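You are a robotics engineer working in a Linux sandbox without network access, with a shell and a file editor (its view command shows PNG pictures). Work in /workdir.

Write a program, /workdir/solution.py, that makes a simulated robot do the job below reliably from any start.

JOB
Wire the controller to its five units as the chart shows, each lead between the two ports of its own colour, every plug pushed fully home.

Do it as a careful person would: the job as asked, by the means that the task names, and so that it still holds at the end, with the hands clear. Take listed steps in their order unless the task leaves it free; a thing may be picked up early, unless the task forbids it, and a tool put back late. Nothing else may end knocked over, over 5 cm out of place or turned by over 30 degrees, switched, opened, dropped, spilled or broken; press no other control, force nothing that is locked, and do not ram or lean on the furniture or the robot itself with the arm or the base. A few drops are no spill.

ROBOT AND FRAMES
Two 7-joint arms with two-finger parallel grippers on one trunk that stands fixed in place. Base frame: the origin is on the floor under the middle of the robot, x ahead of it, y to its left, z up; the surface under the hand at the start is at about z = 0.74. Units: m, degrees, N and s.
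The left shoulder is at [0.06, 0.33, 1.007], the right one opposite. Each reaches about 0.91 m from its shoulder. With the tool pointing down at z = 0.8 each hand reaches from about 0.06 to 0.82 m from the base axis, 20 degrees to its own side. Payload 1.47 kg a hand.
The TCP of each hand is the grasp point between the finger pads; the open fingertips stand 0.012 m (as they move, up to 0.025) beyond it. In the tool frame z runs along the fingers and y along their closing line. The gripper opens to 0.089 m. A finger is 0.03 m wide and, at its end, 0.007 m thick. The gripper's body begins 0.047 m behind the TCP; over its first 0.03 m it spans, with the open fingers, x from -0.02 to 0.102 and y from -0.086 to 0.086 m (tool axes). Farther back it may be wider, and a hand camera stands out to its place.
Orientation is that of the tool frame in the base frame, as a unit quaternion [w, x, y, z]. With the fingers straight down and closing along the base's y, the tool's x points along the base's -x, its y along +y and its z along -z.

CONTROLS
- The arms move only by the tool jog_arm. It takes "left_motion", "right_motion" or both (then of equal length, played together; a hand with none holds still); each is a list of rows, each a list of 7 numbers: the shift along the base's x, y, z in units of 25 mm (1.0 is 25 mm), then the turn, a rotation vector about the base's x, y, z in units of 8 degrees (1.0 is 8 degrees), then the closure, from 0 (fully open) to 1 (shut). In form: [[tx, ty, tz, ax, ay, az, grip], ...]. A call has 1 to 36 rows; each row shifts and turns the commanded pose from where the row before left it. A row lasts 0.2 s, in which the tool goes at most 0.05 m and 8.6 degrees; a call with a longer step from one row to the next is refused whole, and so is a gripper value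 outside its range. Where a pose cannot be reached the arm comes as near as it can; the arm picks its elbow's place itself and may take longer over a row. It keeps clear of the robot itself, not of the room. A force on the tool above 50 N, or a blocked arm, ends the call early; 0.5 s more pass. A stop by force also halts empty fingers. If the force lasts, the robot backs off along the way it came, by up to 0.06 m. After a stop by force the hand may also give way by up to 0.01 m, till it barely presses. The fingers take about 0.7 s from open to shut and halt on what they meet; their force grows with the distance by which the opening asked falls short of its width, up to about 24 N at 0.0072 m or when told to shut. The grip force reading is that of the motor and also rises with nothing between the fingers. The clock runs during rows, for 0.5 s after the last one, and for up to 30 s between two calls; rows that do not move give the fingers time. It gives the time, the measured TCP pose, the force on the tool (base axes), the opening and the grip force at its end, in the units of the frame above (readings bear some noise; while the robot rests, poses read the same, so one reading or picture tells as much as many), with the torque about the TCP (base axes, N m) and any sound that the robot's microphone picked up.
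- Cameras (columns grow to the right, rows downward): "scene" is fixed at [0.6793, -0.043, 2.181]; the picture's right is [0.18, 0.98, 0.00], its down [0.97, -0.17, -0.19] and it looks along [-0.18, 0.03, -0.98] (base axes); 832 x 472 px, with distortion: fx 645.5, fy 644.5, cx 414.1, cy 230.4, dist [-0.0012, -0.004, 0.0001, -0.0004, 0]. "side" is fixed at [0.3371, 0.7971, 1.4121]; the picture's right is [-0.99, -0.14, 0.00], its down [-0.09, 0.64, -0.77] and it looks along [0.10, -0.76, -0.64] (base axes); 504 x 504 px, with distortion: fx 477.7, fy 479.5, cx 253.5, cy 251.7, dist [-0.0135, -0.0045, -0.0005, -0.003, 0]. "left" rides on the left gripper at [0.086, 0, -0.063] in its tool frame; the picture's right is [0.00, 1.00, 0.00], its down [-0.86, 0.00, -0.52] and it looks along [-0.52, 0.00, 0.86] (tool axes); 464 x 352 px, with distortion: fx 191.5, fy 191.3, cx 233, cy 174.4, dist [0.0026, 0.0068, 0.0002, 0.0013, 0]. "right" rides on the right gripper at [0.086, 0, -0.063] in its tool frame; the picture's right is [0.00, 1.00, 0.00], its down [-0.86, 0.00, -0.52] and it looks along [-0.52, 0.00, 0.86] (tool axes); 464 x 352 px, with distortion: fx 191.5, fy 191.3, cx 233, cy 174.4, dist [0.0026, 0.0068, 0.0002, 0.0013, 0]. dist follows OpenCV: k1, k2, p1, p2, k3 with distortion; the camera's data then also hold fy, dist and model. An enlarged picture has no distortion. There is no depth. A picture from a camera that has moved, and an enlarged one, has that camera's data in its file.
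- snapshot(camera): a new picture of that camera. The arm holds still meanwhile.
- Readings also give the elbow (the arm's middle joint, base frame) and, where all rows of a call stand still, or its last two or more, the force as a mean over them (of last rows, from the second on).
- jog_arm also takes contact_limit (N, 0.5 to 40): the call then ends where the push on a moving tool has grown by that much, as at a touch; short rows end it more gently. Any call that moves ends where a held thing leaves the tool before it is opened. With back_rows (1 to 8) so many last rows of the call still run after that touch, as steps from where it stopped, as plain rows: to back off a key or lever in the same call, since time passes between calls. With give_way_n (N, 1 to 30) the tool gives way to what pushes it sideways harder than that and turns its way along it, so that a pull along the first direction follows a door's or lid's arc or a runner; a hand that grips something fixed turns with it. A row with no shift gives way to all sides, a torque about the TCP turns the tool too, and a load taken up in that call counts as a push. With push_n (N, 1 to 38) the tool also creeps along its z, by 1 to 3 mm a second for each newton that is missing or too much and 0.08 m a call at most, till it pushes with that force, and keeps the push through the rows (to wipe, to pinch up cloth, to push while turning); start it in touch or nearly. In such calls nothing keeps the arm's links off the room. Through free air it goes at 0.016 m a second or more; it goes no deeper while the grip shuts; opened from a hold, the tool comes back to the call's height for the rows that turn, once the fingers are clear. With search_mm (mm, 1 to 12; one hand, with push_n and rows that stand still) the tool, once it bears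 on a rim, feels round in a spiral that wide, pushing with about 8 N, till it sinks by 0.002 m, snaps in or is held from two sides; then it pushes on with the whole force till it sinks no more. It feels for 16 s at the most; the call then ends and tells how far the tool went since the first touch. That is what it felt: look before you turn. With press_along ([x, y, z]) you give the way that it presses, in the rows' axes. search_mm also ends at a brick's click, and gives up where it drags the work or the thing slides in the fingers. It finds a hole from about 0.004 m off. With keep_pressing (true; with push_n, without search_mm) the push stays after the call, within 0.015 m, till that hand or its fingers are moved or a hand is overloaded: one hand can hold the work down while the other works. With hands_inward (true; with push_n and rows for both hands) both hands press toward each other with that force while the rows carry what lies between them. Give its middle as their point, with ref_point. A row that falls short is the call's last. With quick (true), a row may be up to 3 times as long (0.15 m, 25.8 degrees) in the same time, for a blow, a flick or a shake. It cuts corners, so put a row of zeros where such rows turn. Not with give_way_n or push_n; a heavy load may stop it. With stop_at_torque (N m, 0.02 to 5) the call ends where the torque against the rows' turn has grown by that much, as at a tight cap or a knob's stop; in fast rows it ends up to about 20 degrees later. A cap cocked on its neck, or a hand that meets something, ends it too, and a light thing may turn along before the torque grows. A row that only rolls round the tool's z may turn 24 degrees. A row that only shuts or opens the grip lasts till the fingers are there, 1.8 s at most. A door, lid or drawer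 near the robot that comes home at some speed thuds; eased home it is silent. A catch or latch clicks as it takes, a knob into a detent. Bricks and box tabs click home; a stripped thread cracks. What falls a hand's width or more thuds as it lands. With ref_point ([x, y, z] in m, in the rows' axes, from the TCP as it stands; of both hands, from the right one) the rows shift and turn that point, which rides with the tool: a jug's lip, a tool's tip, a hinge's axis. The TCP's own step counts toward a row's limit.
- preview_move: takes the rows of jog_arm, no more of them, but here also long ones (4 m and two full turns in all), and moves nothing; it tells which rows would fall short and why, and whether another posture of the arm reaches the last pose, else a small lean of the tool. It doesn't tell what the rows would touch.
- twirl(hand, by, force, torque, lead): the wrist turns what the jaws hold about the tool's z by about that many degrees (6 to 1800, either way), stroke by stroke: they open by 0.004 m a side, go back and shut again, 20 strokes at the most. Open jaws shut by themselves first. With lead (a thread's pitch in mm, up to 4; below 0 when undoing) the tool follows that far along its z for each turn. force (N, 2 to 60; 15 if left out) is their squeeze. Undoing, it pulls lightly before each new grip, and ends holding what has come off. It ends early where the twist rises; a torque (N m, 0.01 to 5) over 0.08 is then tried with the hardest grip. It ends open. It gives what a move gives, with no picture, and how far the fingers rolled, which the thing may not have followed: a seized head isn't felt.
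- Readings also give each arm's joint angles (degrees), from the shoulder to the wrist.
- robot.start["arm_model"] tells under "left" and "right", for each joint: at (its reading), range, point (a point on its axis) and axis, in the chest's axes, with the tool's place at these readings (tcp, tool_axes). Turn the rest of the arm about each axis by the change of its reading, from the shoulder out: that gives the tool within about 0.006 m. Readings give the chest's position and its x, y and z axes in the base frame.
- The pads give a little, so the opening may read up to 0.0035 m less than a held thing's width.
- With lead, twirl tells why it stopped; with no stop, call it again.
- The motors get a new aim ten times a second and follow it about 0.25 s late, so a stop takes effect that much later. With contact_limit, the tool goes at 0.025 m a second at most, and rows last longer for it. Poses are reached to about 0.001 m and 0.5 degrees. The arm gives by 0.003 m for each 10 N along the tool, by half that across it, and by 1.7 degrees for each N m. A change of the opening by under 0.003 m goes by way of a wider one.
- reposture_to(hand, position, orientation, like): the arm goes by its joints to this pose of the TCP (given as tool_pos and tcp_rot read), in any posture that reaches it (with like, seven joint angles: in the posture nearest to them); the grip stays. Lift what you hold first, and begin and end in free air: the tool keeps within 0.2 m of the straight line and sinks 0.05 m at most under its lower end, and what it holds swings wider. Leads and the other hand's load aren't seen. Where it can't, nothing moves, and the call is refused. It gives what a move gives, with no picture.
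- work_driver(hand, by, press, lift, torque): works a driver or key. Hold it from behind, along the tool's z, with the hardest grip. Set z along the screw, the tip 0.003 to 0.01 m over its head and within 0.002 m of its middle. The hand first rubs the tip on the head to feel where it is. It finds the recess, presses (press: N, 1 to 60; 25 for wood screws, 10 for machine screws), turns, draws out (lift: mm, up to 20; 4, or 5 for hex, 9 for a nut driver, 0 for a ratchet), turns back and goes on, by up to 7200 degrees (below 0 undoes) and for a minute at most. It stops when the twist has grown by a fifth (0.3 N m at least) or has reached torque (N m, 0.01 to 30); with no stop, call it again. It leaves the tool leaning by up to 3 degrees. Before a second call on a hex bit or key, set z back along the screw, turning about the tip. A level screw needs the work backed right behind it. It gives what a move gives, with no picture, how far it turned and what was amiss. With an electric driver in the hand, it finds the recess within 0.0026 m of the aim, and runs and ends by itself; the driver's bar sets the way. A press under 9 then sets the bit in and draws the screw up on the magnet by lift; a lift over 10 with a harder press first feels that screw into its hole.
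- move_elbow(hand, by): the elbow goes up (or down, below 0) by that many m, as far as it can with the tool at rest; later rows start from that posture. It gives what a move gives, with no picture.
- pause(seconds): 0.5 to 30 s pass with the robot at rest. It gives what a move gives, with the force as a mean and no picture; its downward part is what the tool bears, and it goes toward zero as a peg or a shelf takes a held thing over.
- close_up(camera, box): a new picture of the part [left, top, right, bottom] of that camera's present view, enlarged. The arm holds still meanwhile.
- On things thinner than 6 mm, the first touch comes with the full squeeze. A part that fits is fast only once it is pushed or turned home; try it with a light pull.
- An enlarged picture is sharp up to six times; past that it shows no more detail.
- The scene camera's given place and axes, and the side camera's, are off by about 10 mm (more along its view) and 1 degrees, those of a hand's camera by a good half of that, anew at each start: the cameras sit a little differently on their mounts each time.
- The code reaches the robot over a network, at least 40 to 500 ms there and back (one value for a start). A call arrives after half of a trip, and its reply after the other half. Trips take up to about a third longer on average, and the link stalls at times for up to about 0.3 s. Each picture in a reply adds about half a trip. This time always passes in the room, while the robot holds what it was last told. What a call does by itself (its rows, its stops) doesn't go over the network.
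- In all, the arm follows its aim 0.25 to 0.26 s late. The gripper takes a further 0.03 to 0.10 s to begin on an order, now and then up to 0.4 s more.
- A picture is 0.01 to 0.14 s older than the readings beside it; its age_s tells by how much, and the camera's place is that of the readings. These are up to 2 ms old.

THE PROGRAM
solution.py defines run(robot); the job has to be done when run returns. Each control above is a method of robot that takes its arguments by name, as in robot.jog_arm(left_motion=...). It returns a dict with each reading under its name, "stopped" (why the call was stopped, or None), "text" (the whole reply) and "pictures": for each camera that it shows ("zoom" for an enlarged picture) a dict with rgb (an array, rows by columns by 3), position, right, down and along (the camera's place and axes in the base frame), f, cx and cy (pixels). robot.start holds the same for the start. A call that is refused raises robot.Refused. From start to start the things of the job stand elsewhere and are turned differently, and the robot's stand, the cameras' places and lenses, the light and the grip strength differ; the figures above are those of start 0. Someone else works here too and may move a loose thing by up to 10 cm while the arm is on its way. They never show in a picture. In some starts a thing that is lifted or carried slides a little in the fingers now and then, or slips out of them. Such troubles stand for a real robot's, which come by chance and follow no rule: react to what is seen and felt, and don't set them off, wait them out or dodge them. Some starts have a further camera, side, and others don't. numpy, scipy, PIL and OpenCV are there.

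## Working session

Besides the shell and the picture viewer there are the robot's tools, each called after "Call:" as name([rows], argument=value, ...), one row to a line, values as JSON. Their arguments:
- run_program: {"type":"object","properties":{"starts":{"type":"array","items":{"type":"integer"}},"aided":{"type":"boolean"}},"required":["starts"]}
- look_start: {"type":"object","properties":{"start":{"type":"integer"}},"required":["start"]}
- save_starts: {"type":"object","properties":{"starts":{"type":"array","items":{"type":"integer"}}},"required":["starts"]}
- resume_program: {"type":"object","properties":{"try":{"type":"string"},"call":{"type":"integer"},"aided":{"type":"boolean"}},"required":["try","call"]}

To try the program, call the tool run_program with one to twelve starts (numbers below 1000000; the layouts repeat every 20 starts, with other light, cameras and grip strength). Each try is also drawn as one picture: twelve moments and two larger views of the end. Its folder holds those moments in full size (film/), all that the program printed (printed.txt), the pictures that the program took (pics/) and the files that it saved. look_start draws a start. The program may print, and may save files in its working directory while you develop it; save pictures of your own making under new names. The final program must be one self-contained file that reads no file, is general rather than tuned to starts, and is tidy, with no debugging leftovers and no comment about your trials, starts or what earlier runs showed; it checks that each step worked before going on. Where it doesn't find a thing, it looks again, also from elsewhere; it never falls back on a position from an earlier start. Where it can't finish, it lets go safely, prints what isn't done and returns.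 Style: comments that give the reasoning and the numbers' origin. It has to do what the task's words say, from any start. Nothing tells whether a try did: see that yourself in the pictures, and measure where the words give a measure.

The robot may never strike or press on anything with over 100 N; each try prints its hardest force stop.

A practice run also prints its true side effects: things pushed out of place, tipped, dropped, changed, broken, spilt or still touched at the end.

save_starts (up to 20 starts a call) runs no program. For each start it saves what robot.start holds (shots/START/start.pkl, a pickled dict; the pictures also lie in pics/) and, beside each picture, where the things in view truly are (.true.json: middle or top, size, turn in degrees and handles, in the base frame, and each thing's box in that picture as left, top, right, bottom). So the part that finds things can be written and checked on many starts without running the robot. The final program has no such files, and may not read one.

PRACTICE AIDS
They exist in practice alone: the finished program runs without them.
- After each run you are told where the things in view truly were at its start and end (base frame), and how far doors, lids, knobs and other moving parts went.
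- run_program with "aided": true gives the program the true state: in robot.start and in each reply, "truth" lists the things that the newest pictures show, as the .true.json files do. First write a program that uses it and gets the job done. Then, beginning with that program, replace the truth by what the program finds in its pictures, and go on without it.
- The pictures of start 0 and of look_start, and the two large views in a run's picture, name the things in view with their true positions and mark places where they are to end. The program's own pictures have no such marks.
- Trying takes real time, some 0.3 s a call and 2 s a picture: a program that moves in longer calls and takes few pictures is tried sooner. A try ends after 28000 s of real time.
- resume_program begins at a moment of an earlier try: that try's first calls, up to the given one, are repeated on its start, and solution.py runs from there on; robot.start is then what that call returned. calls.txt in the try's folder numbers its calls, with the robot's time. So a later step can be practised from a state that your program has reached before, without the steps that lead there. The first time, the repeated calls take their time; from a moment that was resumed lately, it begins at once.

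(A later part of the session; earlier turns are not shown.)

```bash
cd /workdir; cat src/p5*.py
```

```text
# ---------------------------------------------------------------------------- planning
#
# A lead is moved one plug at a time, like a walking person's feet. Leads that are hooked into
# each other would pull their plugs out, so hooks are undone first. Two rules then keep new
# ones from forming: only a lead with nothing on top of it is moved, and a lead is wired only
# once no loose lead lies where its loop will come down. Costs count plugs carried, roughly.

SPAN_MOST = 0.30                 # farther apart, one plug drags the other along
SPAN_LEAST = 0.07                # nearer, the cable's bend throws a loose plug over
SPAN_REST = 0.104                # a lead left to itself lies as a U this wide
STRIDE_LEAST = 0.025             # a shorter move changes nothing
WORK_SIDE = 0.52                 # plugs are laid down this far from the middle at the most,
WORK_DEPTH = 0.27                # and this far in front: the bench ends at 0.65 and 0.335
HAND_ROOM = 0.075                # turned by 45 degrees, the gripper's body reaches this far ahead


def sketch(colour, plugs):
    """How a lead would lie between two plugs: a cubic curve of the cable's length."""
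    t = np.linspace(0, 1, 40)[:, None]
    start, end = (plug.along(-BODY / 2 - BOOT) for plug in plugs)
    for handle in np.arange(0.05, 0.3, 0.01):
        first, second = (plug.along(-BODY / 2 - BOOT - handle) for plug in plugs)
        between = (1 - t) * first + t * second
        cable = (1 - t) ** 3 * start + 3 * t * (1 - t) * between + t ** 3 * end
        if np.linalg.norm(np.diff(cable, axis=0), axis=1).sum() > CABLE:
            break
    return Lead(colour, plugs, cable)


def crowding(spots, heading, colour, others):
    """A cost for laying a plug down at each spot; infinite where it has no room.

    Its body must lie on bare bench. The fingers need 23 mm beside its axis, and can
    reach over a lying cable but neither over a plug nor over a cable in the air."""
    # Two stations on the cable, then eight from the boot to the tip.
    stations = np.r_[-0.07, -0.05, np.linspace(-0.028, BODY / 2 + KINDS[colour].tip, 8)]
    points = spots[:, None] + stations[:, None] * ahead(heading)
    cost = np.zeros(len(spots))
    for other in others:
        gap, nearest = other.clearance(points)
        tall = ~other.is_cable[nearest] | (other.line[nearest, 2] > LEAD_Z + 0.006)
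        spare = gap - np.where(tall, 0.020, 0.011)
        cost += np.where(spare[:, 2:].min(1) < 0, np.inf, ramp(spare[:, 2:].min(1), 0.018, 0))
        # The stiff cable would tip the plug if it had to climb right behind it.
        cost += (ramp(gap[:, :2], 0.012, 0.004) * np.where(tall[:, :2], 0.8, 0.2)).max(1)
    return cost


def strain(span):
    """A cost for having the two plugs of a lead so far apart."""
    cost = (0.3 * (ramp(span, SPAN_MOST - 0.04, SPAN_MOST) + ramp(span, SPAN_REST, SPAN_LEAST))
            + np.where(span > SPAN_MOST, 3 + 30 * (span - SPAN_MOST), 0))
    return np.where((span > CABLE) | (span < 0.04), np.inf, cost)


def gap_between(first, second):
    """The least level distance between two leads; below 0 where they cross."""
    return (second.clearance(first.line)[0] - first.radius).min()


def room(points, leads):
    """Level distance of each point from the nearest of these leads, up to 0.1 m."""
    gaps = [lead.clearance(points)[0] for lead in leads]
    return np.min([np.full(points.shape[:-1], 0.1), *gaps], 0)


def under_cable(leads, colour, plug):
    """Whether a cable that comes from a port would be caught between the fingers with a plug."""
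    held_fast = [lead for lead in leads.values()
                 if lead.colour != colour and any(end.port for end in lead.plugs)]
    gripped = plug.along(np.linspace(-BODY / 2, BODY / 3, 7))   # the stretch that fingers cover
    return room(gripped, held_fast).min() < 0.007               # about half a body's width


def same_place(first, second):
    """Two looks at a plug that has not moved differ by much less than this."""
    return np.linalg.norm(first.centre - second.centre) < 0.02


def arrived(plug, goal):
    """A plug that is laid down springs back a little, so on the bench near is enough."""
    if goal.port or plug.port:
        return plug.port is goal.port
    return np.linalg.norm((plug.centre - goal.centre)[:2]) < 0.022


def reached(lead, goals):
    return all(any(arrived(plug, goal) for plug in lead.plugs) for goal in goals)


def above(leads, colour):
    """The colours that lie on a lead, or on those that do; its own too if it is hooked."""
    found, new = set(), {colour}
    while new:
        new = {upper for lower in new for upper, _ in leads[lower].covers} - found
        found |= new
    return found


def loose_ends(leads):
    """Each end that lies on a lead which in turn lies on it, as far back as the end is free:
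    (lead, plug, the point where it comes out from beneath, the leads that it then crosses)."""
    for colour, lead in leads.items():
        hooked = above(leads, colour)
        if colour not in hooked:
            continue
        pinned = [lead.clearance(point)[1] for _, point in lead.covers]
        for plug, root, way in zip(lead.plugs, (min(pinned), max(pinned)), (-1, 1)):
            crossed = [other for other in leads.values() for upper, point in other.covers
                       if upper == colour and way * (lead.clearance(point)[1] - root) > 0]
            # An end that comes round a whole loop cannot be swung like a straight one.
            length = abs(root - (way > 0) * len(lead.line)) * 0.002
            straight = length < 0.1 + np.linalg.norm(plug.centre - lead.line[root]) * 1.2
            if straight and not plug.port and any(other.colour in hooked for other in crossed):
                yield lead, plug, lead.line[root], crossed


def plan_unhooking(rig, hands, leads, reluctance):
    """The easiest move that takes a crossing out of a hook, as (hand, colour, plug, to).

    The free end is swung back, about the point where it is pinned, over the leads that it lies
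    on. The side of a lead that it must come down on follows from how often it crosses it now."""
    options = [(np.inf, None)]
    for lead, plug, pivot, crossed in loose_ends(leads):
        others = [other for other in leads.values() if other is not lead]
        hooked, twin = above(leads, lead.colour), lead.plugs[plug is lead.plugs[0]]
        changes = np.arange(-0.05, 0.051, 0.01)
        radii = np.maximum(np.linalg.norm((plug.centre - pivot)[:2]) + changes, 0.08)
        backs = np.linspace(0, radii - 0.06, 30).T   # near the pivot the leads touch anyway
        for heading in rig.heading + np.arange(-60, 61, 3):
            spots = at_height(pivot, LEAD_Z) + radii[:, None] * ahead(heading)
            strands = spots[:, None] - backs[..., None] * ahead(heading)
            span = np.linalg.norm((spots - twin.centre)[:, :2], axis=1)
            cost = (crowding(spots, heading, lead.colour, others) + strain(span) + 10 * abs(changes)
                    + abs(heading - rig.heading) / 60)
            # No place will do from where the end would still cross a lead of the hook.
            for other in others:
                changed = other.on_left(spots) != other.on_left(plug.centre)
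                still = (changed != crossed.count(other) % 2) & (other in crossed)
                still |= other.clearance(strands)[0].min(1) < 0
                cost[still] += np.inf if other.colour in hooked else 1
            cost[(rig.depth(spots) < 0.06) | (rig.depth(spots) > WORK_DEPTH)
                 | (np.linalg.norm(spots - plug.centre, axis=1) < STRIDE_LEAST)] = np.inf
            spot = spots[cost.argmin()]
            for hand in hands:
                target = Plug(spot, hand.nearest_heading(spot, heading))
                if hand.reaches(plug.centre) and hand.reaches(spot):
                    total = (cost.min() + reluctance(hand, plug) + max(-hand.sign * spot[1], 0)
                             + abs(target.heading - heading) / 10)
                    options.append((total, (hand, lead.colour, plug, target)))
    return min(options, key=lambda option: option[0])[1]


def plan_towing(rig, leads, colour, plug):
    """How to draw a plug into the clear, as (point on its cable, heading there, pull)."""
    def cramped(points):
        return ramp(rig.depth(points), HAND_ROOM, 0) + ramp(rig.depth(points), WORK_DEPTH, 0.335)

    lead = leads[colour]
    others = [other for other in leads.values() if other is not lead]
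    way, twin = (1, lead.plugs[1]) if plug is lead.plugs[0] else (-1, lead.plugs[0])
    # The cable is taken as near to the plug as the hand has room: from 20 mm behind the boot,
    # which the fingers must miss, to 140 mm, beyond which the plug would hardly follow.
    line, tangents = (values[lead.is_cable][::way][10:70]
                      for values in (lead.line, way * lead.tangents()))
    lack = ramp(room(line, others), 0.025, 0) + cramped(line)
    k = np.argmin(lack + 0.005 * np.arange(len(line)))
    # A cable follows a pull best along its own line, and a push not at all.
    turns = np.arange(-90, 91, 15)
    pulls = 0.05 * np.array([ahead(heading_of(tangents[k]) + turn) for turn in turns])
    spots = plug.centre + pulls
    bodies = plug.along(np.linspace(-BODY / 2, BODY / 2, 7)) + pulls[:, None]
    span = np.linalg.norm((spots - twin.centre)[:, :2], axis=1)
    cost = (abs(turns) / 90 + 2 * ramp(room(bodies, others).min(1), 0.03, 0)
            + np.minimum(5 * strain(span), 3) + 10 * cramped(spots))
    return line[k], heading_of(-tangents[k]), pulls[cost.argmin()]


class Ordering:
    """Finds the order in which to wire the leads, and which to lay aside first, and where.

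    A step is (colour, the goals of its two plugs)."""

    def __init__(self, rig, leads, impatience):
        """impatience is added to the cost of laying a lead aside."""
        self.rig, self.leads, self.impatience = rig, leads, impatience
        self.final = {colour: sketch(colour, [seated(port) for port in rig.pair(colour)])
                      for colour in leads}
        # Red has the largest plugs, so where it fits any lead does.
        half = SPAN_REST / 2
        self.asides = [sketch('red', [Plug(rig.point(left + side, depth, LEAD_Z), rig.heading)
                                      for side in (half, -half)])
                       for left in np.arange(half - WORK_SIDE, WORK_SIDE - half, 0.03)
                       for depth in (0.10, 0.19, WORK_DEPTH)]
        spots = np.array([plug.centre for lead in self.asides for plug in lead.plugs])
        # Far in front a loop hangs over the bench's edge and tips its plugs.
        self.overhang = 2 * ramp(rig.depth(spots[::2]), 0.14, WORK_DEPTH)
        self.crowded = functools.cache(
            lambda lead: crowding(spots, rig.heading, 'red', [lead]).reshape(-1, 2).sum(1))
        self.overlap = functools.cache(lambda first, second: gap_between(first, second) < 0.012)
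        self.middle = functools.cache(
            lambda lead: np.mean([rig.left(plug.centre) for plug in lead.plugs]))

    def walk(self, start, end):
        """Each plug is carried once, and more often if the way is longer than a stride."""
        return 1 + max(1, abs(self.middle(start) - self.middle(end)) / 0.1)

    def options(self, colour, lying):
        """Where a lead could go next, as (cost, how it would lie)."""
        lead, final = lying[colour], self.final[colour]
        others = [lying[other] for other in lying if other != colour]
        loose = [other for other in lying if other != colour and not lying[other].wired]

        def effort(target):
            low, high = sorted((self.middle(lead), self.middle(target)))
            passed = sum(low < self.middle(lying[other]) < high for other in loose)
            return self.walk(lead, target) + passed

        # Rules are broken, at a high cost, only where nothing else helps.
        yield effort(final) + 12 * sum(self.overlap(final, lying[other]) for other in loose), final
        if any(plug.port for plug in lead.plugs):
            return
        costs = sum(map(self.crowded, others)) + self.overhang + self.impatience
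        places = [(cost + effort(aside), aside) for cost, aside in zip(costs, self.asides)
                  if np.isfinite(cost)]
        # A dearer place is worth a thought only if it gets in the way of other things.
        tried = []
        for cost, aside in sorted(places, key=lambda place: place[0] + self.walk(place[1], final)):
            on = {lying[other] for other in loose if self.overlap(aside, lying[other])}
            hinders = on | {other for other in loose if self.overlap(aside, self.final[other])}
            if not any(known <= hinders for known in tried) and not reached(lead, aside.plugs):
                tried.append(hinders)
                yield cost + len(on), aside

    def search(self, haste):
        """A best-first search, which takes the sooner what looks good the greater the haste."""
        # A hook is undone when its turn comes, so here it holds up neither of its leads.
        covered = frozenset((colour, upper) for colour, lead in self.leads.items()
                            for upper, _ in lead.covers if colour not in above(self.leads, upper))
        ticket, visited = itertools.count(), set()
        queue = [(0, next(ticket), 0, self.leads, covered, [])]
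        while len(visited) < 1000:   # some seconds of thought
            _, _, spent, lying, covered, steps = heapq.heappop(queue)
            todo = [colour for colour in lying if not lying[colour].wired]
            if not todo:
                return steps
            if (*lying.values(), covered) in visited:
                continue
            visited.add((*lying.values(), covered))
            for colour in todo:
                pinned = 15 * sum(lower == colour for lower, _ in covered)
                for cost, target in self.options(colour, lying):
                    after, total = {**lying, colour: target}, spent + cost + pinned
                    pairs = {pair for pair in covered if colour not in pair}
                    if not target.wired:
                        pairs |= {(other, colour) for other in todo
                                  if other != colour and self.overlap(target, lying[other])}
                    to_come = sum(self.walk(after[other], self.final[other])
                                  for other in todo if not after[other].wired)
                    heapq.heappush(queue, (total + haste * to_come, next(ticket), total, after,
                                           frozenset(pairs), steps + [(colour, target.plugs)]))
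        return None

    def steps(self):
        """The best order that can be found in a short time."""
        haste = 1.2
        while (steps := self.search(haste)) is None:
            haste *= 1.6
        return steps


def left_first(lead, rig):
    """The plugs in the order that leaves the cable without a curl once both point ahead."""
    angles = np.unwrap(np.arctan2(*lead.tangents().T[::-1]))
    first, second = (wrap(plug.heading - rig.heading) for plug in lead.plugs)
    turn = math.degrees(angles[-8] - angles[7]) - (second - first)
    return lead.plugs if turn > 0 else lead.plugs[::-1]


def outdated(task, planned, leads):
    """Whether a lead has got to its goals, or another one no longer lies as it did."""
    colour, goals = task
    if planned.keys() != leads.keys():
        return True
    shifts = [min(np.linalg.norm(plug.centre - old.centre) for old in planned[other].plugs)
              for other in leads if other != colour for plug in leads[other].plugs]
    return max(shifts, default=0) > 0.04 or reached(leads[colour], goals)


def plan_step(rig, hands, leads, colour, goals, reluctance):
    """The first of the fewest moves that bring both plugs to their goals, as (hand, colour,
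    plug, to), or None if there is no way.

    reluctance(hand, plug) is an added cost for taking that plug with that hand now."""
    plugs = left_first(leads[colour], rig)
    if any(plug.port and plug.port is not goal.port for plug, goal in zip(plugs, goals)):
        plugs = plugs[::-1]
    others = [lead for lead in leads.values() if lead.colour != colour]
    # The places: where the plugs are, their goals, and stepping stones in two bands of the bench.
    places, costs = [*plugs, *goals], [np.inf, np.inf, 0.0, 0.0]
    for left in np.arange(-WORK_SIDE, WORK_SIDE + 0.001, 0.0125):
        for depths in (np.arange(0.08, 0.175, 0.01), np.arange(0.18, WORK_DEPTH + 0.001, 0.01)):
            spots = rig.point(left, depths, LEAD_Z)
            cost = crowding(spots, rig.heading, colour, others) + 4 * abs(depths - 0.13)
            if np.isfinite(cost.min()):
                places.append(Plug(spots[cost.argmin()], rig.heading))
                costs.append(cost.min())
    centres = np.array([place.centre for place in places])
    apart = np.linalg.norm(centres[:, None, :2] - centres[:, :2], axis=-1)
    lefts, in_port = rig.left(centres), np.array([bool(place.port) for place in places])
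    # stance[a, b]: the cost of having the left plug at a and the right one at b.
    stance = strain(apart) + np.where(lefts[:, None] - lefts < SPAN_LEAST, 8, 0)
    # carry[h, a, b]: the cost of hand h taking a plug from a to b.
    carry = np.full((len(hands), *apart.shape), np.inf)
    for cost, hand in zip(carry, hands):
        able = np.array([hand.reaches(centre) for centre in centres])
        across = np.maximum(-hand.sign * centres[:, 1], 0)
        effort = 1 + np.array(costs) + apart + across + across[:, None]
        cost[np.ix_(able, able)] = effort[np.ix_(able, able)]
        cost[in_port] = np.inf
        cost[:, 4:][apart[:, 4:] < STRIDE_LEAST] = np.inf
        for k, plug in enumerate(plugs):
            # A poor grip matters more at a port; it may pay to lay the plug down anew first.
            cost[k] += reluctance(hand, plug) * (1 + in_port)
    # allowed[k][a, b]: the same with the better hand for plug k, which shuns its twin's goal.
    allowed = [np.where(np.arange(len(places)) == 3 - k, np.inf, carry.min(0)) for k in (0, 1)]
    # remaining[a, b]: the least cost from a stance to the goals, worked out backward from them.
    remaining = np.full(apart.shape, np.inf)
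    remaining[np.ix_(*[[2 + k] + [k] * int(arrived(plugs[k], goals[k])) for k in (0, 1)])] = 0
    for _ in range(10):
        then = remaining + stance
        remaining = np.minimum(remaining, np.minimum((allowed[0][:, :, None] + then[None]).min(1),
                                                     (allowed[1][None] + then[:, None]).min(2)))
    then = remaining + stance
    first = np.array([allowed[0][0] + then[:, 1], allowed[1][1] + then[0]])
    first[[plug.stuck for plug in plugs]] = np.inf
    if not np.isfinite(first.min()):
        return None
    k, to = np.unravel_index(first.argmin(), first.shape)
    hand, target = hands[carry[:, k, to].argmin()], places[to]
    if not target.port:
        # Stretched, the cable turns its plugs outward; laid down so, a plug stays put.
        outward = (1 - 2 * k) * 25 * ramp(apart[to, 1 - k], 0.15, SPAN_MOST)
        target = Plug(target.centre, hand.nearest_heading(target.centre, rig.heading + outward))
    return hand, colour, plugs[k], target
```

```bash
cd /workdir; cat src/p0_head.py src/p2_hand.py; cat work/e14.py work/e11.py work/dev.py work/build.py
```

```text
"""Wires a controller to its five units, each lead between the two ports of its own colour.

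1. Both hand cameras are calibrated on the controller's ports, and all ten ports are measured.
2. The leads are found from above, and it is seen which of them lies on which.
3. One plug is moved: it is looked at from close by, gripped, examined in the fingers, and
   then laid down nearer to its port or pushed into it. Steps 2 and 3 repeat, so a lead that
   has slipped or been moved is simply found where it now lies.
4. Every plug is looked at in its port, and pushed again if it stands out.

Lengths are in metres, angles in degrees, forces in newtons, all in the base frame.
A heading is an angle about the vertical; 0 points away from the robot.
"""
import functools
import heapq
import itertools
import math
from dataclasses import dataclass, field
from typing import NamedTuple

import cv2
import numpy as np
from scipy import ndimage
from scipy.optimize import least_squares
from scipy.spatial import cKDTree
from scipy.spatial.transform import Rotation

TABLE = 0.740                    # height of the bench, as the task gives it
UP = np.array([0.0, 0.0, 1.0])

# Every port is a hole in the middle of a coloured field on an upright face. The sizes and
# colours of ports and plugs are those of the parts themselves, measured with the hand cameras.
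PORT_Z = TABLE + 0.042
FIELD_W, FIELD_H = 0.034, 0.0256
PORT_PITCH = 0.048               # between neighbouring ports of the controller


@dataclass(frozen=True)
class Kind:
    """What tells the parts of one colour from the others."""
    width: float                 # of the plug's body
    height: float
    tip: float                   # length of the metal part that enters the port
    chroma: tuple                # (log R/G, log B/G) of plug and cable, less the bench's
    contrast: tuple              # log RGB of the port's field, less the white round it


KINDS = {
    'red': Kind(0.016, 0.016, 0.030, (1.00, 0.05), (-0.21, -1.38, -1.60)),
    'blue': Kind(0.013, 0.013, 0.014, (-0.53, 0.73), (-1.35, -0.87, -0.28)),
    'yellow': Kind(0.016, 0.014, 0.013, (0.15, -1.04), (-0.02, -0.23, -1.75)),
    'green': Kind(0.013, 0.013, 0.0095, (-0.80, -0.36), (-1.28, -0.53, -1.12)),
    'grey': Kind(0.017, 0.012, 0.009, (-0.09, 0.19), (-0.42, -0.40, -0.38)),
}
BODY = 0.036                     # length of every plug's body
BOOT = 0.010                     # the black cone between body and cable


class Trouble(Exception):
    """A step that did not work and that the step itself cannot mend."""


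class NoRoom(Trouble):
    """A plug cannot be gripped where it lies."""


def ahead(heading):
    """Level unit vector along a heading."""
    return np.array([math.cos(math.radians(heading)), math.sin(math.radians(heading)), 0.0])


def leftward(heading):
    return ahead(heading + 90)


def heading_of(vector):
    return math.degrees(math.atan2(vector[1], vector[0]))


def wrap(angle):
    """The same angle between -180 and 180."""
    return (angle + 180) % 360 - 180


def at_height(point, z):
    return np.array([point[0], point[1], z])


def ramp(values, zero, one):
    """A soft threshold: 0 at one value, 1 at the other, and level beyond both."""
    return np.clip((values - zero) / (one - zero), 0, 1)


def patches(mask):
    """The connected parts of a mask, each as a mask of its own."""
    labels, count = ndimage.label(mask, np.ones((3,) * mask.ndim))
    return [labels == k + 1 for k in range(count)]


def resample(line, spacing=0.002):
    """Evenly spaced points along a line of points."""
    run = np.r_[0, np.cumsum(np.linalg.norm(np.diff(line, axis=0), axis=1))]
    stations = np.linspace(0, run[-1], round(run[-1] / spacing) + 2)
    return np.stack([np.interp(stations, run, column) for column in line.T], -1)


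def tool_axes(heading=0.0, pitch=0.0, roll=0.0):
    """Fingers down and closing across the heading; a positive pitch swings them forward."""
    turn = Rotation.from_euler('ZYX', [heading, -pitch, roll], degrees=True)
    return turn.as_matrix() @ np.diag([-1.0, 1.0, -1.0])


# ---------------------------------------------------------------------------- the hands

OPENING = 0.089                  # of the gripper, at closure 0
ROW_SHIFT, ROW_TURN = 0.025, 8   # the units of a row
# Metres per row of 0.2 s: with an empty hand, with a plug that trails its cable, near a touch.
FAST, GENTLE, CREEP = 0.04, 0.018, 0.004
# Joint angles with the elbow up and out. The arm model shows that from here the first joint
# can follow the hand across the middle, which it cannot with the second joint below zero.
POSTURE = [-70, 32, 90, 90, -22, 112, -155]


class Hand:
    """One arm with its gripper and its camera. Both hands share one dict of readings."""

    def __init__(self, robot, side, readings):
        self.robot, self.side, self.readings = robot, side, readings
        self.sign = 1 if side == 'left' else -1
        self.closure = 0.0
        self.latched = False     # a plug snaps as it goes home and pops as it comes out
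        self.heard_pop = False   # since the ports were last looked at
        self.mount_error = np.zeros(6)
        self.lens = robot.start['pictures'][side]
        position, axes = camera_pose(self.lens)
        self.mount = self.axes.T @ (position - self.position), self.axes.T @ axes   # tool frame
        self.shoulder = np.array([0.06, self.sign * 0.33, 1.007])   # as the task gives it
        self.home = np.array([0.38, self.sign * 0.48, 1.06]), tool_axes()

    def read(self, name):
        return np.array(self.readings[f'{self.side}_{name}'], float)

    @property
    def position(self):
        return self.read('tool_pos')

    @property
    def axes(self):
        return Rotation.from_quat(np.roll(self.read('tcp_rot'), -1)).as_matrix()

    @property
    def width(self):
        return float(self.read('width'))

    @property
    def holds(self):
        """Shut on a plug, of which the thinnest is 12 mm; a cable reads 1.5 mm."""
        return self.closure == 1 and self.width > 0.009

    def call(self, control, **arguments):
        reply = getattr(self.robot, control)(**arguments)
        self.readings.update(reply)
        heard = str(reply.get('heard'))
        self.latched = 'snap' in heard or self.latched and 'pop' not in heard
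        self.heard_pop |= 'pop' in heard
        return reply

    def attempt(self, control, **arguments):
        """For a change of posture, which helps where it is possible and harms nothing if not."""
        try:
            self.call(control, hand=self.side, **arguments)
        except self.robot.Refused:
            pass

    def jog(self, rows, **options):
        return self.call('jog_arm', **{f'{self.side}_motion': rows}, **options)

    def rows_to(self, position, axes, step):
        """Equal rows from the measured pose to another one. A row may turn by 8.6 degrees."""
        shift = position - self.position
        turn = Rotation.from_matrix(axes @ self.axes.T).as_rotvec(degrees=True)
        count = math.ceil(max(np.linalg.norm(shift) / step, np.linalg.norm(turn) / 7.5, 1))
        row = [*(shift / ROW_SHIFT / count), *(turn / ROW_TURN / count), self.closure]
        return [[float(value) for value in row]] * count

    def rest(self, count=1):
        return [[0.0] * 6 + [float(self.closure)]] * count

    def miss(self, position, axes):
        """Distance and angle between the measured pose and another one."""
        turn = Rotation.from_matrix(axes @ self.axes.T).magnitude()
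        return np.linalg.norm(position - self.position), math.degrees(turn)

    def move(self, position, axes=None, step=FAST, **options):
        """Goes straight to a pose and tells whether it got there."""
        axes = self.axes if axes is None else axes
        rows = self.rows_to(position, axes, step) + self.rest()
        while len(rows) > 36:    # the most that one call takes
            if self.jog(rows[:34], **options)['stopped']:
                return False
            left = self.rows_to(position, axes, step) + self.rest()
            if len(left) >= len(rows):
                return False
            rows = left
        stopped = self.jog(rows, **options)['stopped']
        distance, angle = self.miss(position, axes)
        # A fast move lands up to 8 mm off; any more means that the arm has fallen short.
        return not stopped and distance < 0.012 and angle < 3

    def travel(self, position, axes, step=FAST):
        """A move through free air. An elbow that has drifted shortens the reach, so where the
        hand falls short the elbow is raised, and then the whole arm takes its posture anew."""
        distance, angle = self.miss(position, axes)
        if distance < 0.012 and angle < 3:
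            return
        for attempt in range(3):
            if attempt == 2 and not self.holds:
                self.park()
            elif attempt:
                self.attempt('move_elbow', by=0.2)
            if self.move(position, axes, step):
                return
            if self.readings['stopped']:
                raise Trouble(f'the {self.side} hand was stopped: {self.readings["stopped"]}')
        raise Trouble(f'the {self.side} hand cannot get to {position.round(2)}')

    def settle(self, position, axes):
        """Small moves land much closer than large ones, so a few take out what is left."""
        for _ in range(3):
            distance, angle = self.miss(position, axes)
            if distance < 0.0008 and angle < 0.6:
                break
            self.move(position, axes, CREEP)

    def park(self):
        """Up and out to its own side, clear of the work and of the other arm."""
        if self.position[2] < TABLE + 0.10:
            self.move(at_height(self.position, TABLE + 0.13))   # first clear of the leads
        self.closure = 0.0       # open, the fingers hide least of the view
        if self.miss(*self.home)[0] > 0.012:
            self.move(*self.home)
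        if not 15 < self.read('joint angles')[1] < 60 or self.miss(*self.home)[0] > 0.012:
            orientation = np.roll(Rotation.from_matrix(self.home[1]).as_quat(), 1)
            self.attempt('reposture_to', position=self.home[0].tolist(),
                         orientation=orientation.tolist(), like=POSTURE)

    def reaches(self, point):
        """With the fingers down, the arm model gives 0.70 m from the shoulder at the most."""
        return np.linalg.norm((point - self.shoulder)[:2]) < 0.685 and self.sign * point[1] > -0.12

    def nearest_heading(self, point, heading):
        """The nearest heading that the hand can take at a point. By the arm model its last
        joint ends 40 degrees inward of the line from the shoulder; 7 of them are kept spare."""
        outward = heading_of(point - self.shoulder)
        turn = wrap(self.sign * (heading - outward) - 55) + 55
        return outward + self.sign * float(np.clip(turn, -33, 140))

    def open_to(self, width):
        """Rows that only move the fingers last till these have got there."""
        self.closure = 1 - width / OPENING
        self.jog(self.rest(2))

    def face(self, target, distance, heading, elevation, pitch, roll=0.0):
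        """Takes the camera to a given distance from a target, which it sees from above."""
        axes = tool_axes(heading, pitch, roll)
        rise = math.radians(elevation)
        camera = target + distance * (UP * math.sin(rise) - ahead(heading) * math.cos(rise))
        return self.move(camera - axes @ self.mount[0], axes)

    def look(self, points, margin=6):
        """An enlarged picture of the part of the view that holds these points."""
        camera = self.position + self.axes @ self.mount[0]
        local = (np.reshape(points, (-1, 3)) - camera) @ (self.axes @ self.mount[1])
        pixels = local[:, :2] / np.maximum(local[:, 2:], 1e-3) * self.lens['f']
        pixels += [self.lens['cx'], self.lens['cy']]
        frame = np.array(self.lens['rgb'].shape[1::-1])
        low, high = pixels.min(0) - margin, pixels.max(0) + margin
        # The box keeps the picture's shape; beyond six times there is no more detail.
        size = frame * np.clip(((high - low) / frame).max(), 1 / 6, 1)
        corner = np.clip((low + high - size) / 2, 0, frame - size)
        box = [int(value) for value in (*corner, *(corner + size))]
        picture = self.robot.close_up(camera=self.side, box=box)['pictures']['zoom']
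        return View(picture, self.side, self.mount_error)


# stress variant: takes are refused now and then, and leads are wired across loose plugs on purpose
_real2=run
def run(robot):
    pick=int(robot.start['left_tool_pos'][0]*1e4); S=dict(n=pick,made=0)
    globals()['MOVES_MOST']=60; globals()['ROUNDS_MOST']=2
    real=Job.move_plug; grip=Job.grip
    def fake(self,hand,colour,plug):
        if not plug.port and not S.get('quiet'):
            S['n']+=1
            if S['n']%7==0: raise NoRoom('fake')
        return grip(self,hand,colour,plug)
    Job.grip=fake
    def move_plug(self,leads,hand,colour,plug,target):
        rig=self.rig; note=hand.robot.note
        if hand.robot.t>1900: self.moves=999
        if target.port and any(p.port for p in leads[colour].plugs) and S['made']<2:
            final=sketch(colour,[seated(p) for p in rig.pair(colour)]); best=(np.inf,)
            want=(0.11,0.18)[(pick+S['made'])%2]
            spots=np.array([at_height(p,LEAD_Z) for p in final.line[final.is_cable]])
            self.find_covers(leads)
            for c,m in leads.items():
                if c==colour or any(p.port for p in m.plugs) or m.covers: continue
                others=[l for l in leads.values() if l is not m]
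                cr=crowding(spots,rig.heading,c,others)
                for p,twin in (m.plugs,m.plugs[::-1]):
                    span=np.linalg.norm((spots-twin.centre)[:,:2],axis=1); same=np.sign(rig.left(spots)-rig.left(twin.centre))==np.sign(rig.left(p.centre)-rig.left(twin.centre))
                    cost=cr+10*abs(rig.depth(spots)-want)+np.where((span>0.09)&(span<0.29)&same&(rig.depth(spots)>0.085),0,np.inf)
                    k=cost.argmin()
                    for h in self.hands:
                        if h.reaches(p.centre) and h.reaches(spots[k]) and cost[k]+self.reluctance(h,p)<best[0]: best=(cost[k]+self.reluctance(h,p),h,c,p,spots[k])
            if best[0]<5:
                S['made']+=1; S['quiet']=True; _,h,c,p,spot=best; note('BAIT',c,round(rig.left(spot),3),round(rig.depth(spot),3))
                real(self,leads,h,c,p,Plug(spot,h.nearest_heading(spot,rig.heading)))
                leads=self.find_leads()
                if colour in leads:
                    plug=[q for q in leads[colour].plugs if not q.port][0]
                    real(self,leads,hand,colour,plug,target)
                S['quiet']=False; self.task=None
                return
        real(self,leads,hand,colour,plug,target)
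    Job.move_plug=move_plug
    _real2(robot)
real_run=run
def run(robot):
    robot=Rec(robot); instrument(robot); jobs=[]; init=Job.__init__
    def keep(self,r): init(self,r); jobs.append(self)
    Job.__init__=keep
    out=[]
    globals()['print']=lambda *a,**k: (out.append(' '.join(map(str,a))) if 'file' not in k else __import__('builtins').print(*a,**k))
    try: real_run(robot)
    except Exception: traceback.print_exc(file=robot.f); robot.f.flush(); out.append('EXC')
    for o in out: robot.note('OUT',o)
    __import__('builtins').print(len(out),out[-1])
    job=jobs[0]
    robot.snapshot(camera='scene')
    st={k:v for k,v in robot.start.items() if k.startswith(('left_','right_'))}; st['pictures']={s:{k:v for k,v in p.items() if k!='rgb'} for s,p in robot.start['pictures'].items()}
    robot.save(rig=rig_state(job.rig,job.hands),surveys=robot.surveys,start=st)
# ======== development only
import pickle, time, traceback
np.set_printoptions(suppress=True,precision=4,linewidth=200)
class Rec:
    def __init__(s,robot):
        s.r=robot; s.start=robot.start; s.Refused=robot.Refused; s.log=[]; s.truth=robot.start.get('truth'); s.f=open('dev.txt','w'); s.tag=''; s.t=0
    def note(s,*a):
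        print(f'[{len(s.log)} t={s.t}]',*a,file=s.f,flush=True)
    def __getattr__(s,name):
        def call(**kw):
            try: r=getattr(s.r,name)(**kw)
            except s.r.Refused as x:
                s.note('REFUSED',name,str(x)[:200]); raise
            if 'truth' in r: s.truth=r['truth']
            s.t=r.get('t',s.t)
            if r.get('stopped') and 'as much as was asked' not in str(r['stopped']): s.note('STOPPED',s.tag,str(r['stopped'])[:200])
            if 'pop' in str(r.get('heard')): s.note('POP',s.tag)
            e={k:v for k,v in r.items() if k not in('pictures','text')}
            e['extra']=[l for l in r['text'].split('\n') if not any(l.startswith(k) for k in ('t:','left_','right_','chest','truth','{','['))][:6]
            e['pictures']={k:{a:(cv2.imencode('.png',b)[1] if a=='rgb' else b) for a,b in p.items()} for k,p in r.get('pictures',{}).items()}
            s.log.append(dict(e,call=name,kw=kw,tag=s.tag))
            return r
        return call
    def save(s,**extra):
        pickle.dump(dict(log=[],parts=math.ceil(len(s.log)/300),**extra),open('log.pkl','wb'))
        for k in range(0,len(s.log),300): pickle.dump(s.log[k:k+300],open(f'log{k//300}.pkl','wb'))
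        import resource; s.note('MEM',resource.getrusage(0).ru_maxrss//1000,'CPU',round(time.process_time()))
def true_plugs(truth,col):
    out=[]
    for t in truth:
        if t['name']==col+' plug':
            yaw=t['yaw']+90
            out.append((np.array(t['centre'])-ahead(yaw)*(KINDS[col].tip-0.01)/2,yaw))
    return out
def rig_state(rig,hands):
    return dict(origin=rig.origin,heading=rig.heading,ports=[(p.colour,p.centre,p.heading,len(p.sightings)) for p in rig.ports],mounts={h.side:h.mount_error for h in hands})
def instrument(robot):
    g=globals()
    def wrapf(name,after):
        f=g[name]
        def w(*a,**k):
            r=f(*a,**k); after(r,*a,**k); return r
        g[name]=w
    def ud(rig,p): return f'({rig.left(p.centre):.3f},{rig.depth(p.centre):.3f},{wrap(p.heading-rig.heading):.0f}{"P" if p.port else ""})'
    steps=Ordering.steps
    def st(self):
        t=time.process_time(); r=steps(self); robot.note('PLAN',[(c,'wire' if p[0].port else ud(self.rig,p[0])) for c,p in r],round(time.process_time()-t,1)); return r
    Ordering.steps=st
    wrapf('plan_step',lambda r,rig,hands,leads,c,*a: robot.note('STEP',c,None if r is None else (r[0].side,ud(rig,r[2]),ud(rig,r[3]))))
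    wrapf('plan_unhooking',lambda r,rig,*a: robot.note('UNHOOK',None if r is None else (r[1],r[0].side,ud(rig,r[2]),ud(rig,r[3]))))
    def method(name,after=None):
        f=getattr(Job,name)
        def w(self,*a,**k):
            old=robot.tag; robot.tag=name
            try: r=f(self,*a,**k)
            except Trouble as t:
                robot.note('TROUBLE in',name,t); raise
            except Exception:
                robot.note('TROUBLE EXC in',name); traceback.print_exc(file=robot.f); raise
            finally: robot.tag=old
            if after: after(self,r,*a)
            return r
        setattr(Job,name,w)
    def seen(self,leads,*a):
        robot.surveys.append((len(robot.log),None if not leads else {c:(l.line,[(p.centre,p.heading,bool(p.port)) for p in l.plugs]) for c,l in leads.items()}))
        robot.note('SEEN',None if not leads else ' '.join(c+''.join(ud(self.rig,p) for p in l.plugs)+'' for c,l in leads.items() if not l.wired))
    robot.surveys=[]
    method('look_over',seen)
    for n in ('wire','check'): method(n)
    method('tow',lambda self,r,hand,p,h,pull: robot.note('TOWED',p,round(h),pull,hand.position))
    for n in ('take','grip','carry','release','lay_down','plug_in','secure'): method(n)
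    method('find_covers',lambda self,r,leads: robot.note('COVERS',{c:[u for u,_ in l.covers] for c,l in leads.items() if l.covers}))
    def exam(self,r,hand,hold,slack):
        l=hold.lean(); robot.note('HOLD',hold.colour,(hold.centre*1e3).round(1),l.round(1),hand.width,np.round(robot.fits[-2:],2))
    method('examine',exam)
    method('gap',lambda self,r,hand,port: robot.note('GAP',port.colour,None if r is None else round(r*1e3,2),round(max(robot.fits[-math.ceil(KINDS[port.colour].tip/0.008):]),2)))
    def pushed(self,r,hand,hold,port):
        robot.note('PUSHED',hold.colour,r,((hand.position-hold.tool_pose(seated(port))[0])*1e3).round(1),hand.read('ft_force'),[e.get('heard') for e in robot.log[-2:]])
    method('push',pushed)
    robot.fits=[]
    wrapf('fit_plug',lambda r,*a: robot.fits.append(r[0]))
def restore(robot,run,side_pics=None):
    """job for a resumed try, from the rig that the earlier try measured"""
    st=RESUME['rig']
    class R: pass
    job=Job.__new__(Job); start=dict(robot.start); robot.start=dict(RESUME['start'],pictures={s:dict(p,rgb=np.zeros((352,464,3),np.uint8)) for s,p in RESUME['start']['pictures'].items()})
    job.__init__(robot); job.hands[0].readings.update(robot.pause(seconds=0.5))
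    job.rig.origin=np.array(st['origin']); job.rig.heading=st['heading']; job.rig.ports=[Port(c,np.array(p),h) for c,p,h,n in st['ports']]
    for h in job.hands: h.mount_error=np.array(st['mounts'][h.side]); h.home=job.lookout(h,h.sign*0.3)
    return job
import sys,glob
src=''.join(open(f).read() for f in sorted(glob.glob('/workdir/src/p*.py')))
open('/workdir/work/lib.py','w').write(src)
extra=''.join('\n'+open(f).read() for f in sys.argv[1:])
open('/workdir/solution.py','w').write(src.rstrip('\n')+'\n'+extra)
compile(open('/workdir/solution.py').read(),'solution.py','exec')
```

```bash
cd /workdir; sed -n 1,120p src/p4_leads.py; diff -r work/src_023 src
```

```text
# ---------------------------------------------------------------------------- the leads

LEAD_Z = TABLE + 0.006           # between the middle of a lying cable and that of a plug
CABLE = 0.41                     # from boot to boot
CABLE_WIDTH = 0.004
# Least scores from match_plug, which gives about 1.7 in plain sight and less under a cable.
CLEAR_PLUG, FAINT_PLUG = 1.1, 0.8


def disc(radius):
    return cv2.getStructuringElement(cv2.MORPH_ELLIPSE, (2 * round(radius) + 1,) * 2)


class Colours:
    """How much each pixel of a view looks like each lead, a boot or the bench (0 to 1)."""

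    def __init__(self, view, bench):
        """bench: the log RGB of the bare bench in this view, which stands for the light."""
        self.view, self.bench = view, bench
        log = cv2.GaussianBlur(view.log, (0, 0), 0.7) - bench
        chroma = log[..., [0, 2]] - log[..., 1:2]
        brightness = log.mean(-1)
        millimetre = view.f * 0.001 / (view.position[2] - TABLE)
        tint = np.linalg.norm(chroma, axis=-1)
        # A boot is less than half as bright as the bench; a shadow keeps the bench's tint.
        self.score = {'boot': ramp(brightness, -0.55, -1.0) * ramp(tint, 0.6, 0.4),
                      'bench': ramp(brightness, -0.9, -0.6) * ramp(tint, 0.13, 0.07)}
        amounts = {}
        for colour, kind in KINDS.items():
            x, y = np.array(kind.chroma) / math.hypot(*kind.chroma)
            amounts[colour] = chroma @ np.float32([x, y])
            astray = abs(chroma @ np.float32([-y, x]))
            # A gleam or a blurred thin cable keeps about half of the full colour.
            self.score[colour] = ramp(amounts[colour] - astray, 0.17, 0.45)
            if colour == 'grey':
                self.score[colour] = ramp(amounts[colour] - 0.5 * astray, 0.03, 0.11)
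        # Grey is only a faint blue. It must be neither a blue thing's fringe, nor black,
        # nor the floor, which is as wide as it likes while a plug is 17 mm at the most.
        blue = cv2.dilate(ramp(amounts['blue'], 0.27, 0.38), disc(2))
        window = np.ones((round(15 * millimetre) * 2 + 1,) * 2, np.uint8)
        narrow = [cv2.morphologyEx(image, cv2.MORPH_TOPHAT, window)
                  for image in (amounts['grey'], brightness)]
        stands_out = np.maximum(ramp(narrow[0], 0.04, 0.10), ramp(narrow[1], 0.2, 0.4))
        self.score['grey'] *= (1 - blue) * ramp(brightness, -0.8, -0.5) * stands_out

    def at(self, colour, points, unseen=0.0):
        """The score at points; unseen stands in for those outside the picture."""
        return np.nan_to_num(self.view.sample(self.score[colour], points), nan=unseen)

    def enlarged(self, view):
        """The colours of a close-up from the same place, which has an exposure of its own."""
        pixels = view.lattice()
        before = self.view.sample(self.view.log, view.meet(pixels, TABLE))
        return Colours(view, self.bench + np.nanmedian(sample(view.log, pixels) - before, 0))


def read_colours(view, rig):
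    """Takes the light from the bench itself, of which the leads hide only a small part."""
    pixels = view.lattice()
    points = view.meet(pixels, TABLE)
    bare = (abs(rig.depth(points) - 0.17) < 0.15) & (abs(rig.left(points)) < 0.6)
    values = sample(view.log, pixels[bare] if bare.sum() > 50 else pixels)
    return Colours(view, np.median(values, 0))


@dataclass(eq=False)
class Plug:
    centre: np.ndarray           # of its body
    heading: float
    port: Port = None            # the port that it sits in
    stuck: bool = False          # something else is to be moved before it is tried again

    @property
    def axes(self):
        return np.array([ahead(self.heading), leftward(self.heading), UP]).T

    def along(self, distance):
        """Points on its axis, so far toward the tip."""
        return self.centre + np.asarray(distance, float)[..., None] * ahead(self.heading)


def seated(port):
    """The plug that would sit home in a port, on a rim that stands 0.7 mm off the face."""
    return Plug(port.centre - (BODY / 2 + 0.0007) * ahead(port.heading), port.heading, port)


def level_grid(centre, xs, ys):
    return centre + np.stack(np.broadcast_arrays(xs[:, None], ys[None, :], 0.0), -1)


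def match_plug(colours, colour, near, reach):
    """The best fitting plug within reach of a point, as (score, plug).

    Seen from any side, a body's outline is even about its middle. So the picture is laid
    onto the level of that middle and compared, at every heading, with a body that has a
    boot behind it and bench around it. A cell is 1 mm, and that pattern fits within 36."""
    kind = KINDS[colour]
    size = round(reach * 1000) + 36
    steps = np.arange(-size, size + 1) / 1000
    grid = level_grid(at_height(near, TABLE + kind.height / 2), steps, steps)
    images = [np.float32(colours.at(name, grid)) for name in (colour, 'boot', 'bench')]
    # The metal tip cannot be told from a grey body, so there it counts as a part of it.
    front = BODY / 2 + (kind.tip if colour == 'grey' else 0)
    offsets = level_grid(0, *[np.arange(-36, 37) / 1000] * 2)
    headings, fits = np.arange(0, 360, 5), []
    for heading in headings:
        a, b = offsets @ ahead(heading), abs(offsets @ leftward(heading))
        outside = np.maximum(np.maximum(a - front, -BODY / 2 - a), b - kind.width / 2)
        body = ramp(outside, 0.001, -0.003)
        rim = ramp(abs(outside - 0.005), 0.004, 0.001)
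        boot = ramp(np.hypot(a + BODY / 2 + 0.004, b), 0.005, 0.002)
        body, rim, boot = (shape / shape.sum() for shape in (body, rim, boot))
        fits.append(sum(cv2.matchTemplate(image, np.float32(shape), cv2.TM_CCORR)
                        for image, shape in zip(images, (body - rim, 0.5 * boot, 0.4 * rim))))
    fits = np.array(fits)
    k, i, j = np.unravel_index(fits.argmax(), fits.shape)
    # The mean of all fits that are nearly as good is finer than the grid.
    turns, xs, ys = np.meshgrid(wrap(headings - headings[k]), steps[36:-36], steps[36:-36],
                                indexing='ij')
    weight = np.maximum(fits - fits.max() + 0.06, 0) * (abs(turns) < 30)
diff -r work/src_023/p0_head.py src/p0_head.py
61a62,65
> class NoRoom(Trouble):
>     """A plug cannot be gripped where it lies."""
> 
> 
diff -r work/src_023/p5_plan.py src/p5_plan.py
13a14
> HAND_ROOM = 0.075                # turned by 45 degrees, the gripper's body reaches this far ahead
59a61,74
> def room(points, leads):
>     """Level distance of each point from the nearest of these leads, up to 0.1 m."""
>     gaps = [lead.clearance(points)[0] for lead in leads]
>     return np.min([np.full(points.shape[:-1], 0.1), *gaps], 0)
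> 
> 
> def under_cable(leads, colour, plug):
>     """Whether a cable that comes from a port would be caught between the fingers with a plug."""
>     held_fast = [lead for lead in leads.values()
>                  if lead.colour != colour and any(end.port for end in lead.plugs)]
>     gripped = plug.along(np.linspace(-BODY / 2, BODY / 3, 7))   # the stretch that fingers cover
>     return room(gripped, held_fast).min() < 0.007               # about half a body's width
> 
> 
136a152,176
> 
> 
> def plan_towing(rig, leads, colour, plug):
>     """How to draw a plug into the clear, as (point on its cable, heading there, pull)."""
>     def cramped(points):
>         return ramp(rig.depth(points), HAND_ROOM, 0) + ramp(rig.depth(points), WORK_DEPTH, 0.335)
> 
>     lead = leads[colour]
>     others = [other for other in leads.values() if other is not lead]
>     way, twin = (1, lead.plugs[1]) if plug is lead.plugs[0] else (-1, lead.plugs[0])
>     # The cable is taken as near to the plug as the hand has room: from 20 mm behind the boot,
>     # which the fingers must miss, to 140 mm, beyond which the plug would hardly follow.
>     line, tangents = (values[lead.is_cable][::way][10:70]
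>                       for values in (lead.line, way * lead.tangents()))
>     lack = ramp(room(line, others), 0.025, 0) + cramped(line)
>     k = np.argmin(lack + 0.005 * np.arange(len(line)))
>     # A cable follows a pull best along its own line, and a push not at all.
>     turns = np.arange(-90, 91, 15)
>     pulls = 0.05 * np.array([ahead(heading_of(tangents[k]) + turn) for turn in turns])
>     spots = plug.centre + pulls
>     bodies = plug.along(np.linspace(-BODY / 2, BODY / 2, 7)) + pulls[:, None]
>     span = np.linalg.norm((spots - twin.centre)[:, :2], axis=1)
>     cost = (abs(turns) / 90 + 2 * ramp(room(bodies, others).min(1), 0.03, 0)
>             + np.minimum(5 * strain(span), 3) + 10 * cramped(spots))
>     return line[k], heading_of(-tangents[k]), pulls[cost.argmin()]
diff -r work/src_023/p6_job.py src/p6_job.py
11d10
< HAND_ROOM = 0.075                # turned by 45 degrees, the gripper's body reaches this far ahead
199d197
<         self.other(hand).park()
230c228
<             raise Trouble(f'the hand could not get down to the {colour} plug')
---
>             raise NoRoom(f'the hand could not get down to the {colour} plug')
272,285c270,274
<     def tow(self, hand, leads, colour, plug):
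<         """Draws a plug away from the boxes by its cable, which is taken as near to the plug as
<         the hand has room. The next look over the bench shows how it lies."""
<         lead = leads[colour]
<         way = 1 if plug is lead.plugs[0] else -1
<         # The first 20 mm are left out, so that the fingers miss the boot.
<         line, tangents = (values[lead.is_cable][::way][10:]
<                           for values in (lead.line, way * lead.tangents()))
<         lack = ramp(self.rig.depth(line), HAND_ROOM, 0)
<         for other in leads.keys() - {colour}:
<             lack += ramp(leads[other].clearance(line)[0], 0.025, 0)
<         k = np.argmin(lack + 0.002 * np.arange(len(line)))
<         axes = tool_axes(hand.nearest_heading(line[k], heading_of(-tangents[k])))
<         hand.travel(at_height(line[k], LOOK_Z), axes)
---
>     def tow(self, hand, point, heading, pull):
>         """Draws a cable over the bench. The next look from above shows where its plug has got."""
>         axes = tool_axes(hand.nearest_heading(point, heading))
>         if not hand.move(at_height(point, LOOK_Z), axes):
>             return
287c276
<         if self.descend(hand, at_height(line[k], TABLE + FINGER_REACH + 0.001), axes):
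---
>         if self.descend(hand, at_height(point, TABLE + FINGER_REACH + 0.001), axes):
291c280
<             hand.move(hand.position - 0.05 * ahead(self.rig.heading), step=CREEP, contact_limit=5)
---
>             hand.move(hand.position + pull, step=CREEP, contact_limit=5)
358c347,348
<         hold = None
---
>         self.other(hand).park()
>         hold, again = None, any(same_place(plug, old) for _, old in self.tries[-1:])
360a351,352
>             if under_cable(leads, colour, plug) and not again:
>                 raise NoRoom(f'a cable runs across the {colour} plug')
374,375c366,367
<             if not hold and self.rig.depth(plug.centre) < HAND_ROOM:
<                 self.tow(hand, leads, colour, plug)
---
>             if isinstance(trouble, NoRoom):
>                 self.tow(hand, *plan_towing(self.rig, leads, colour, plug))
```

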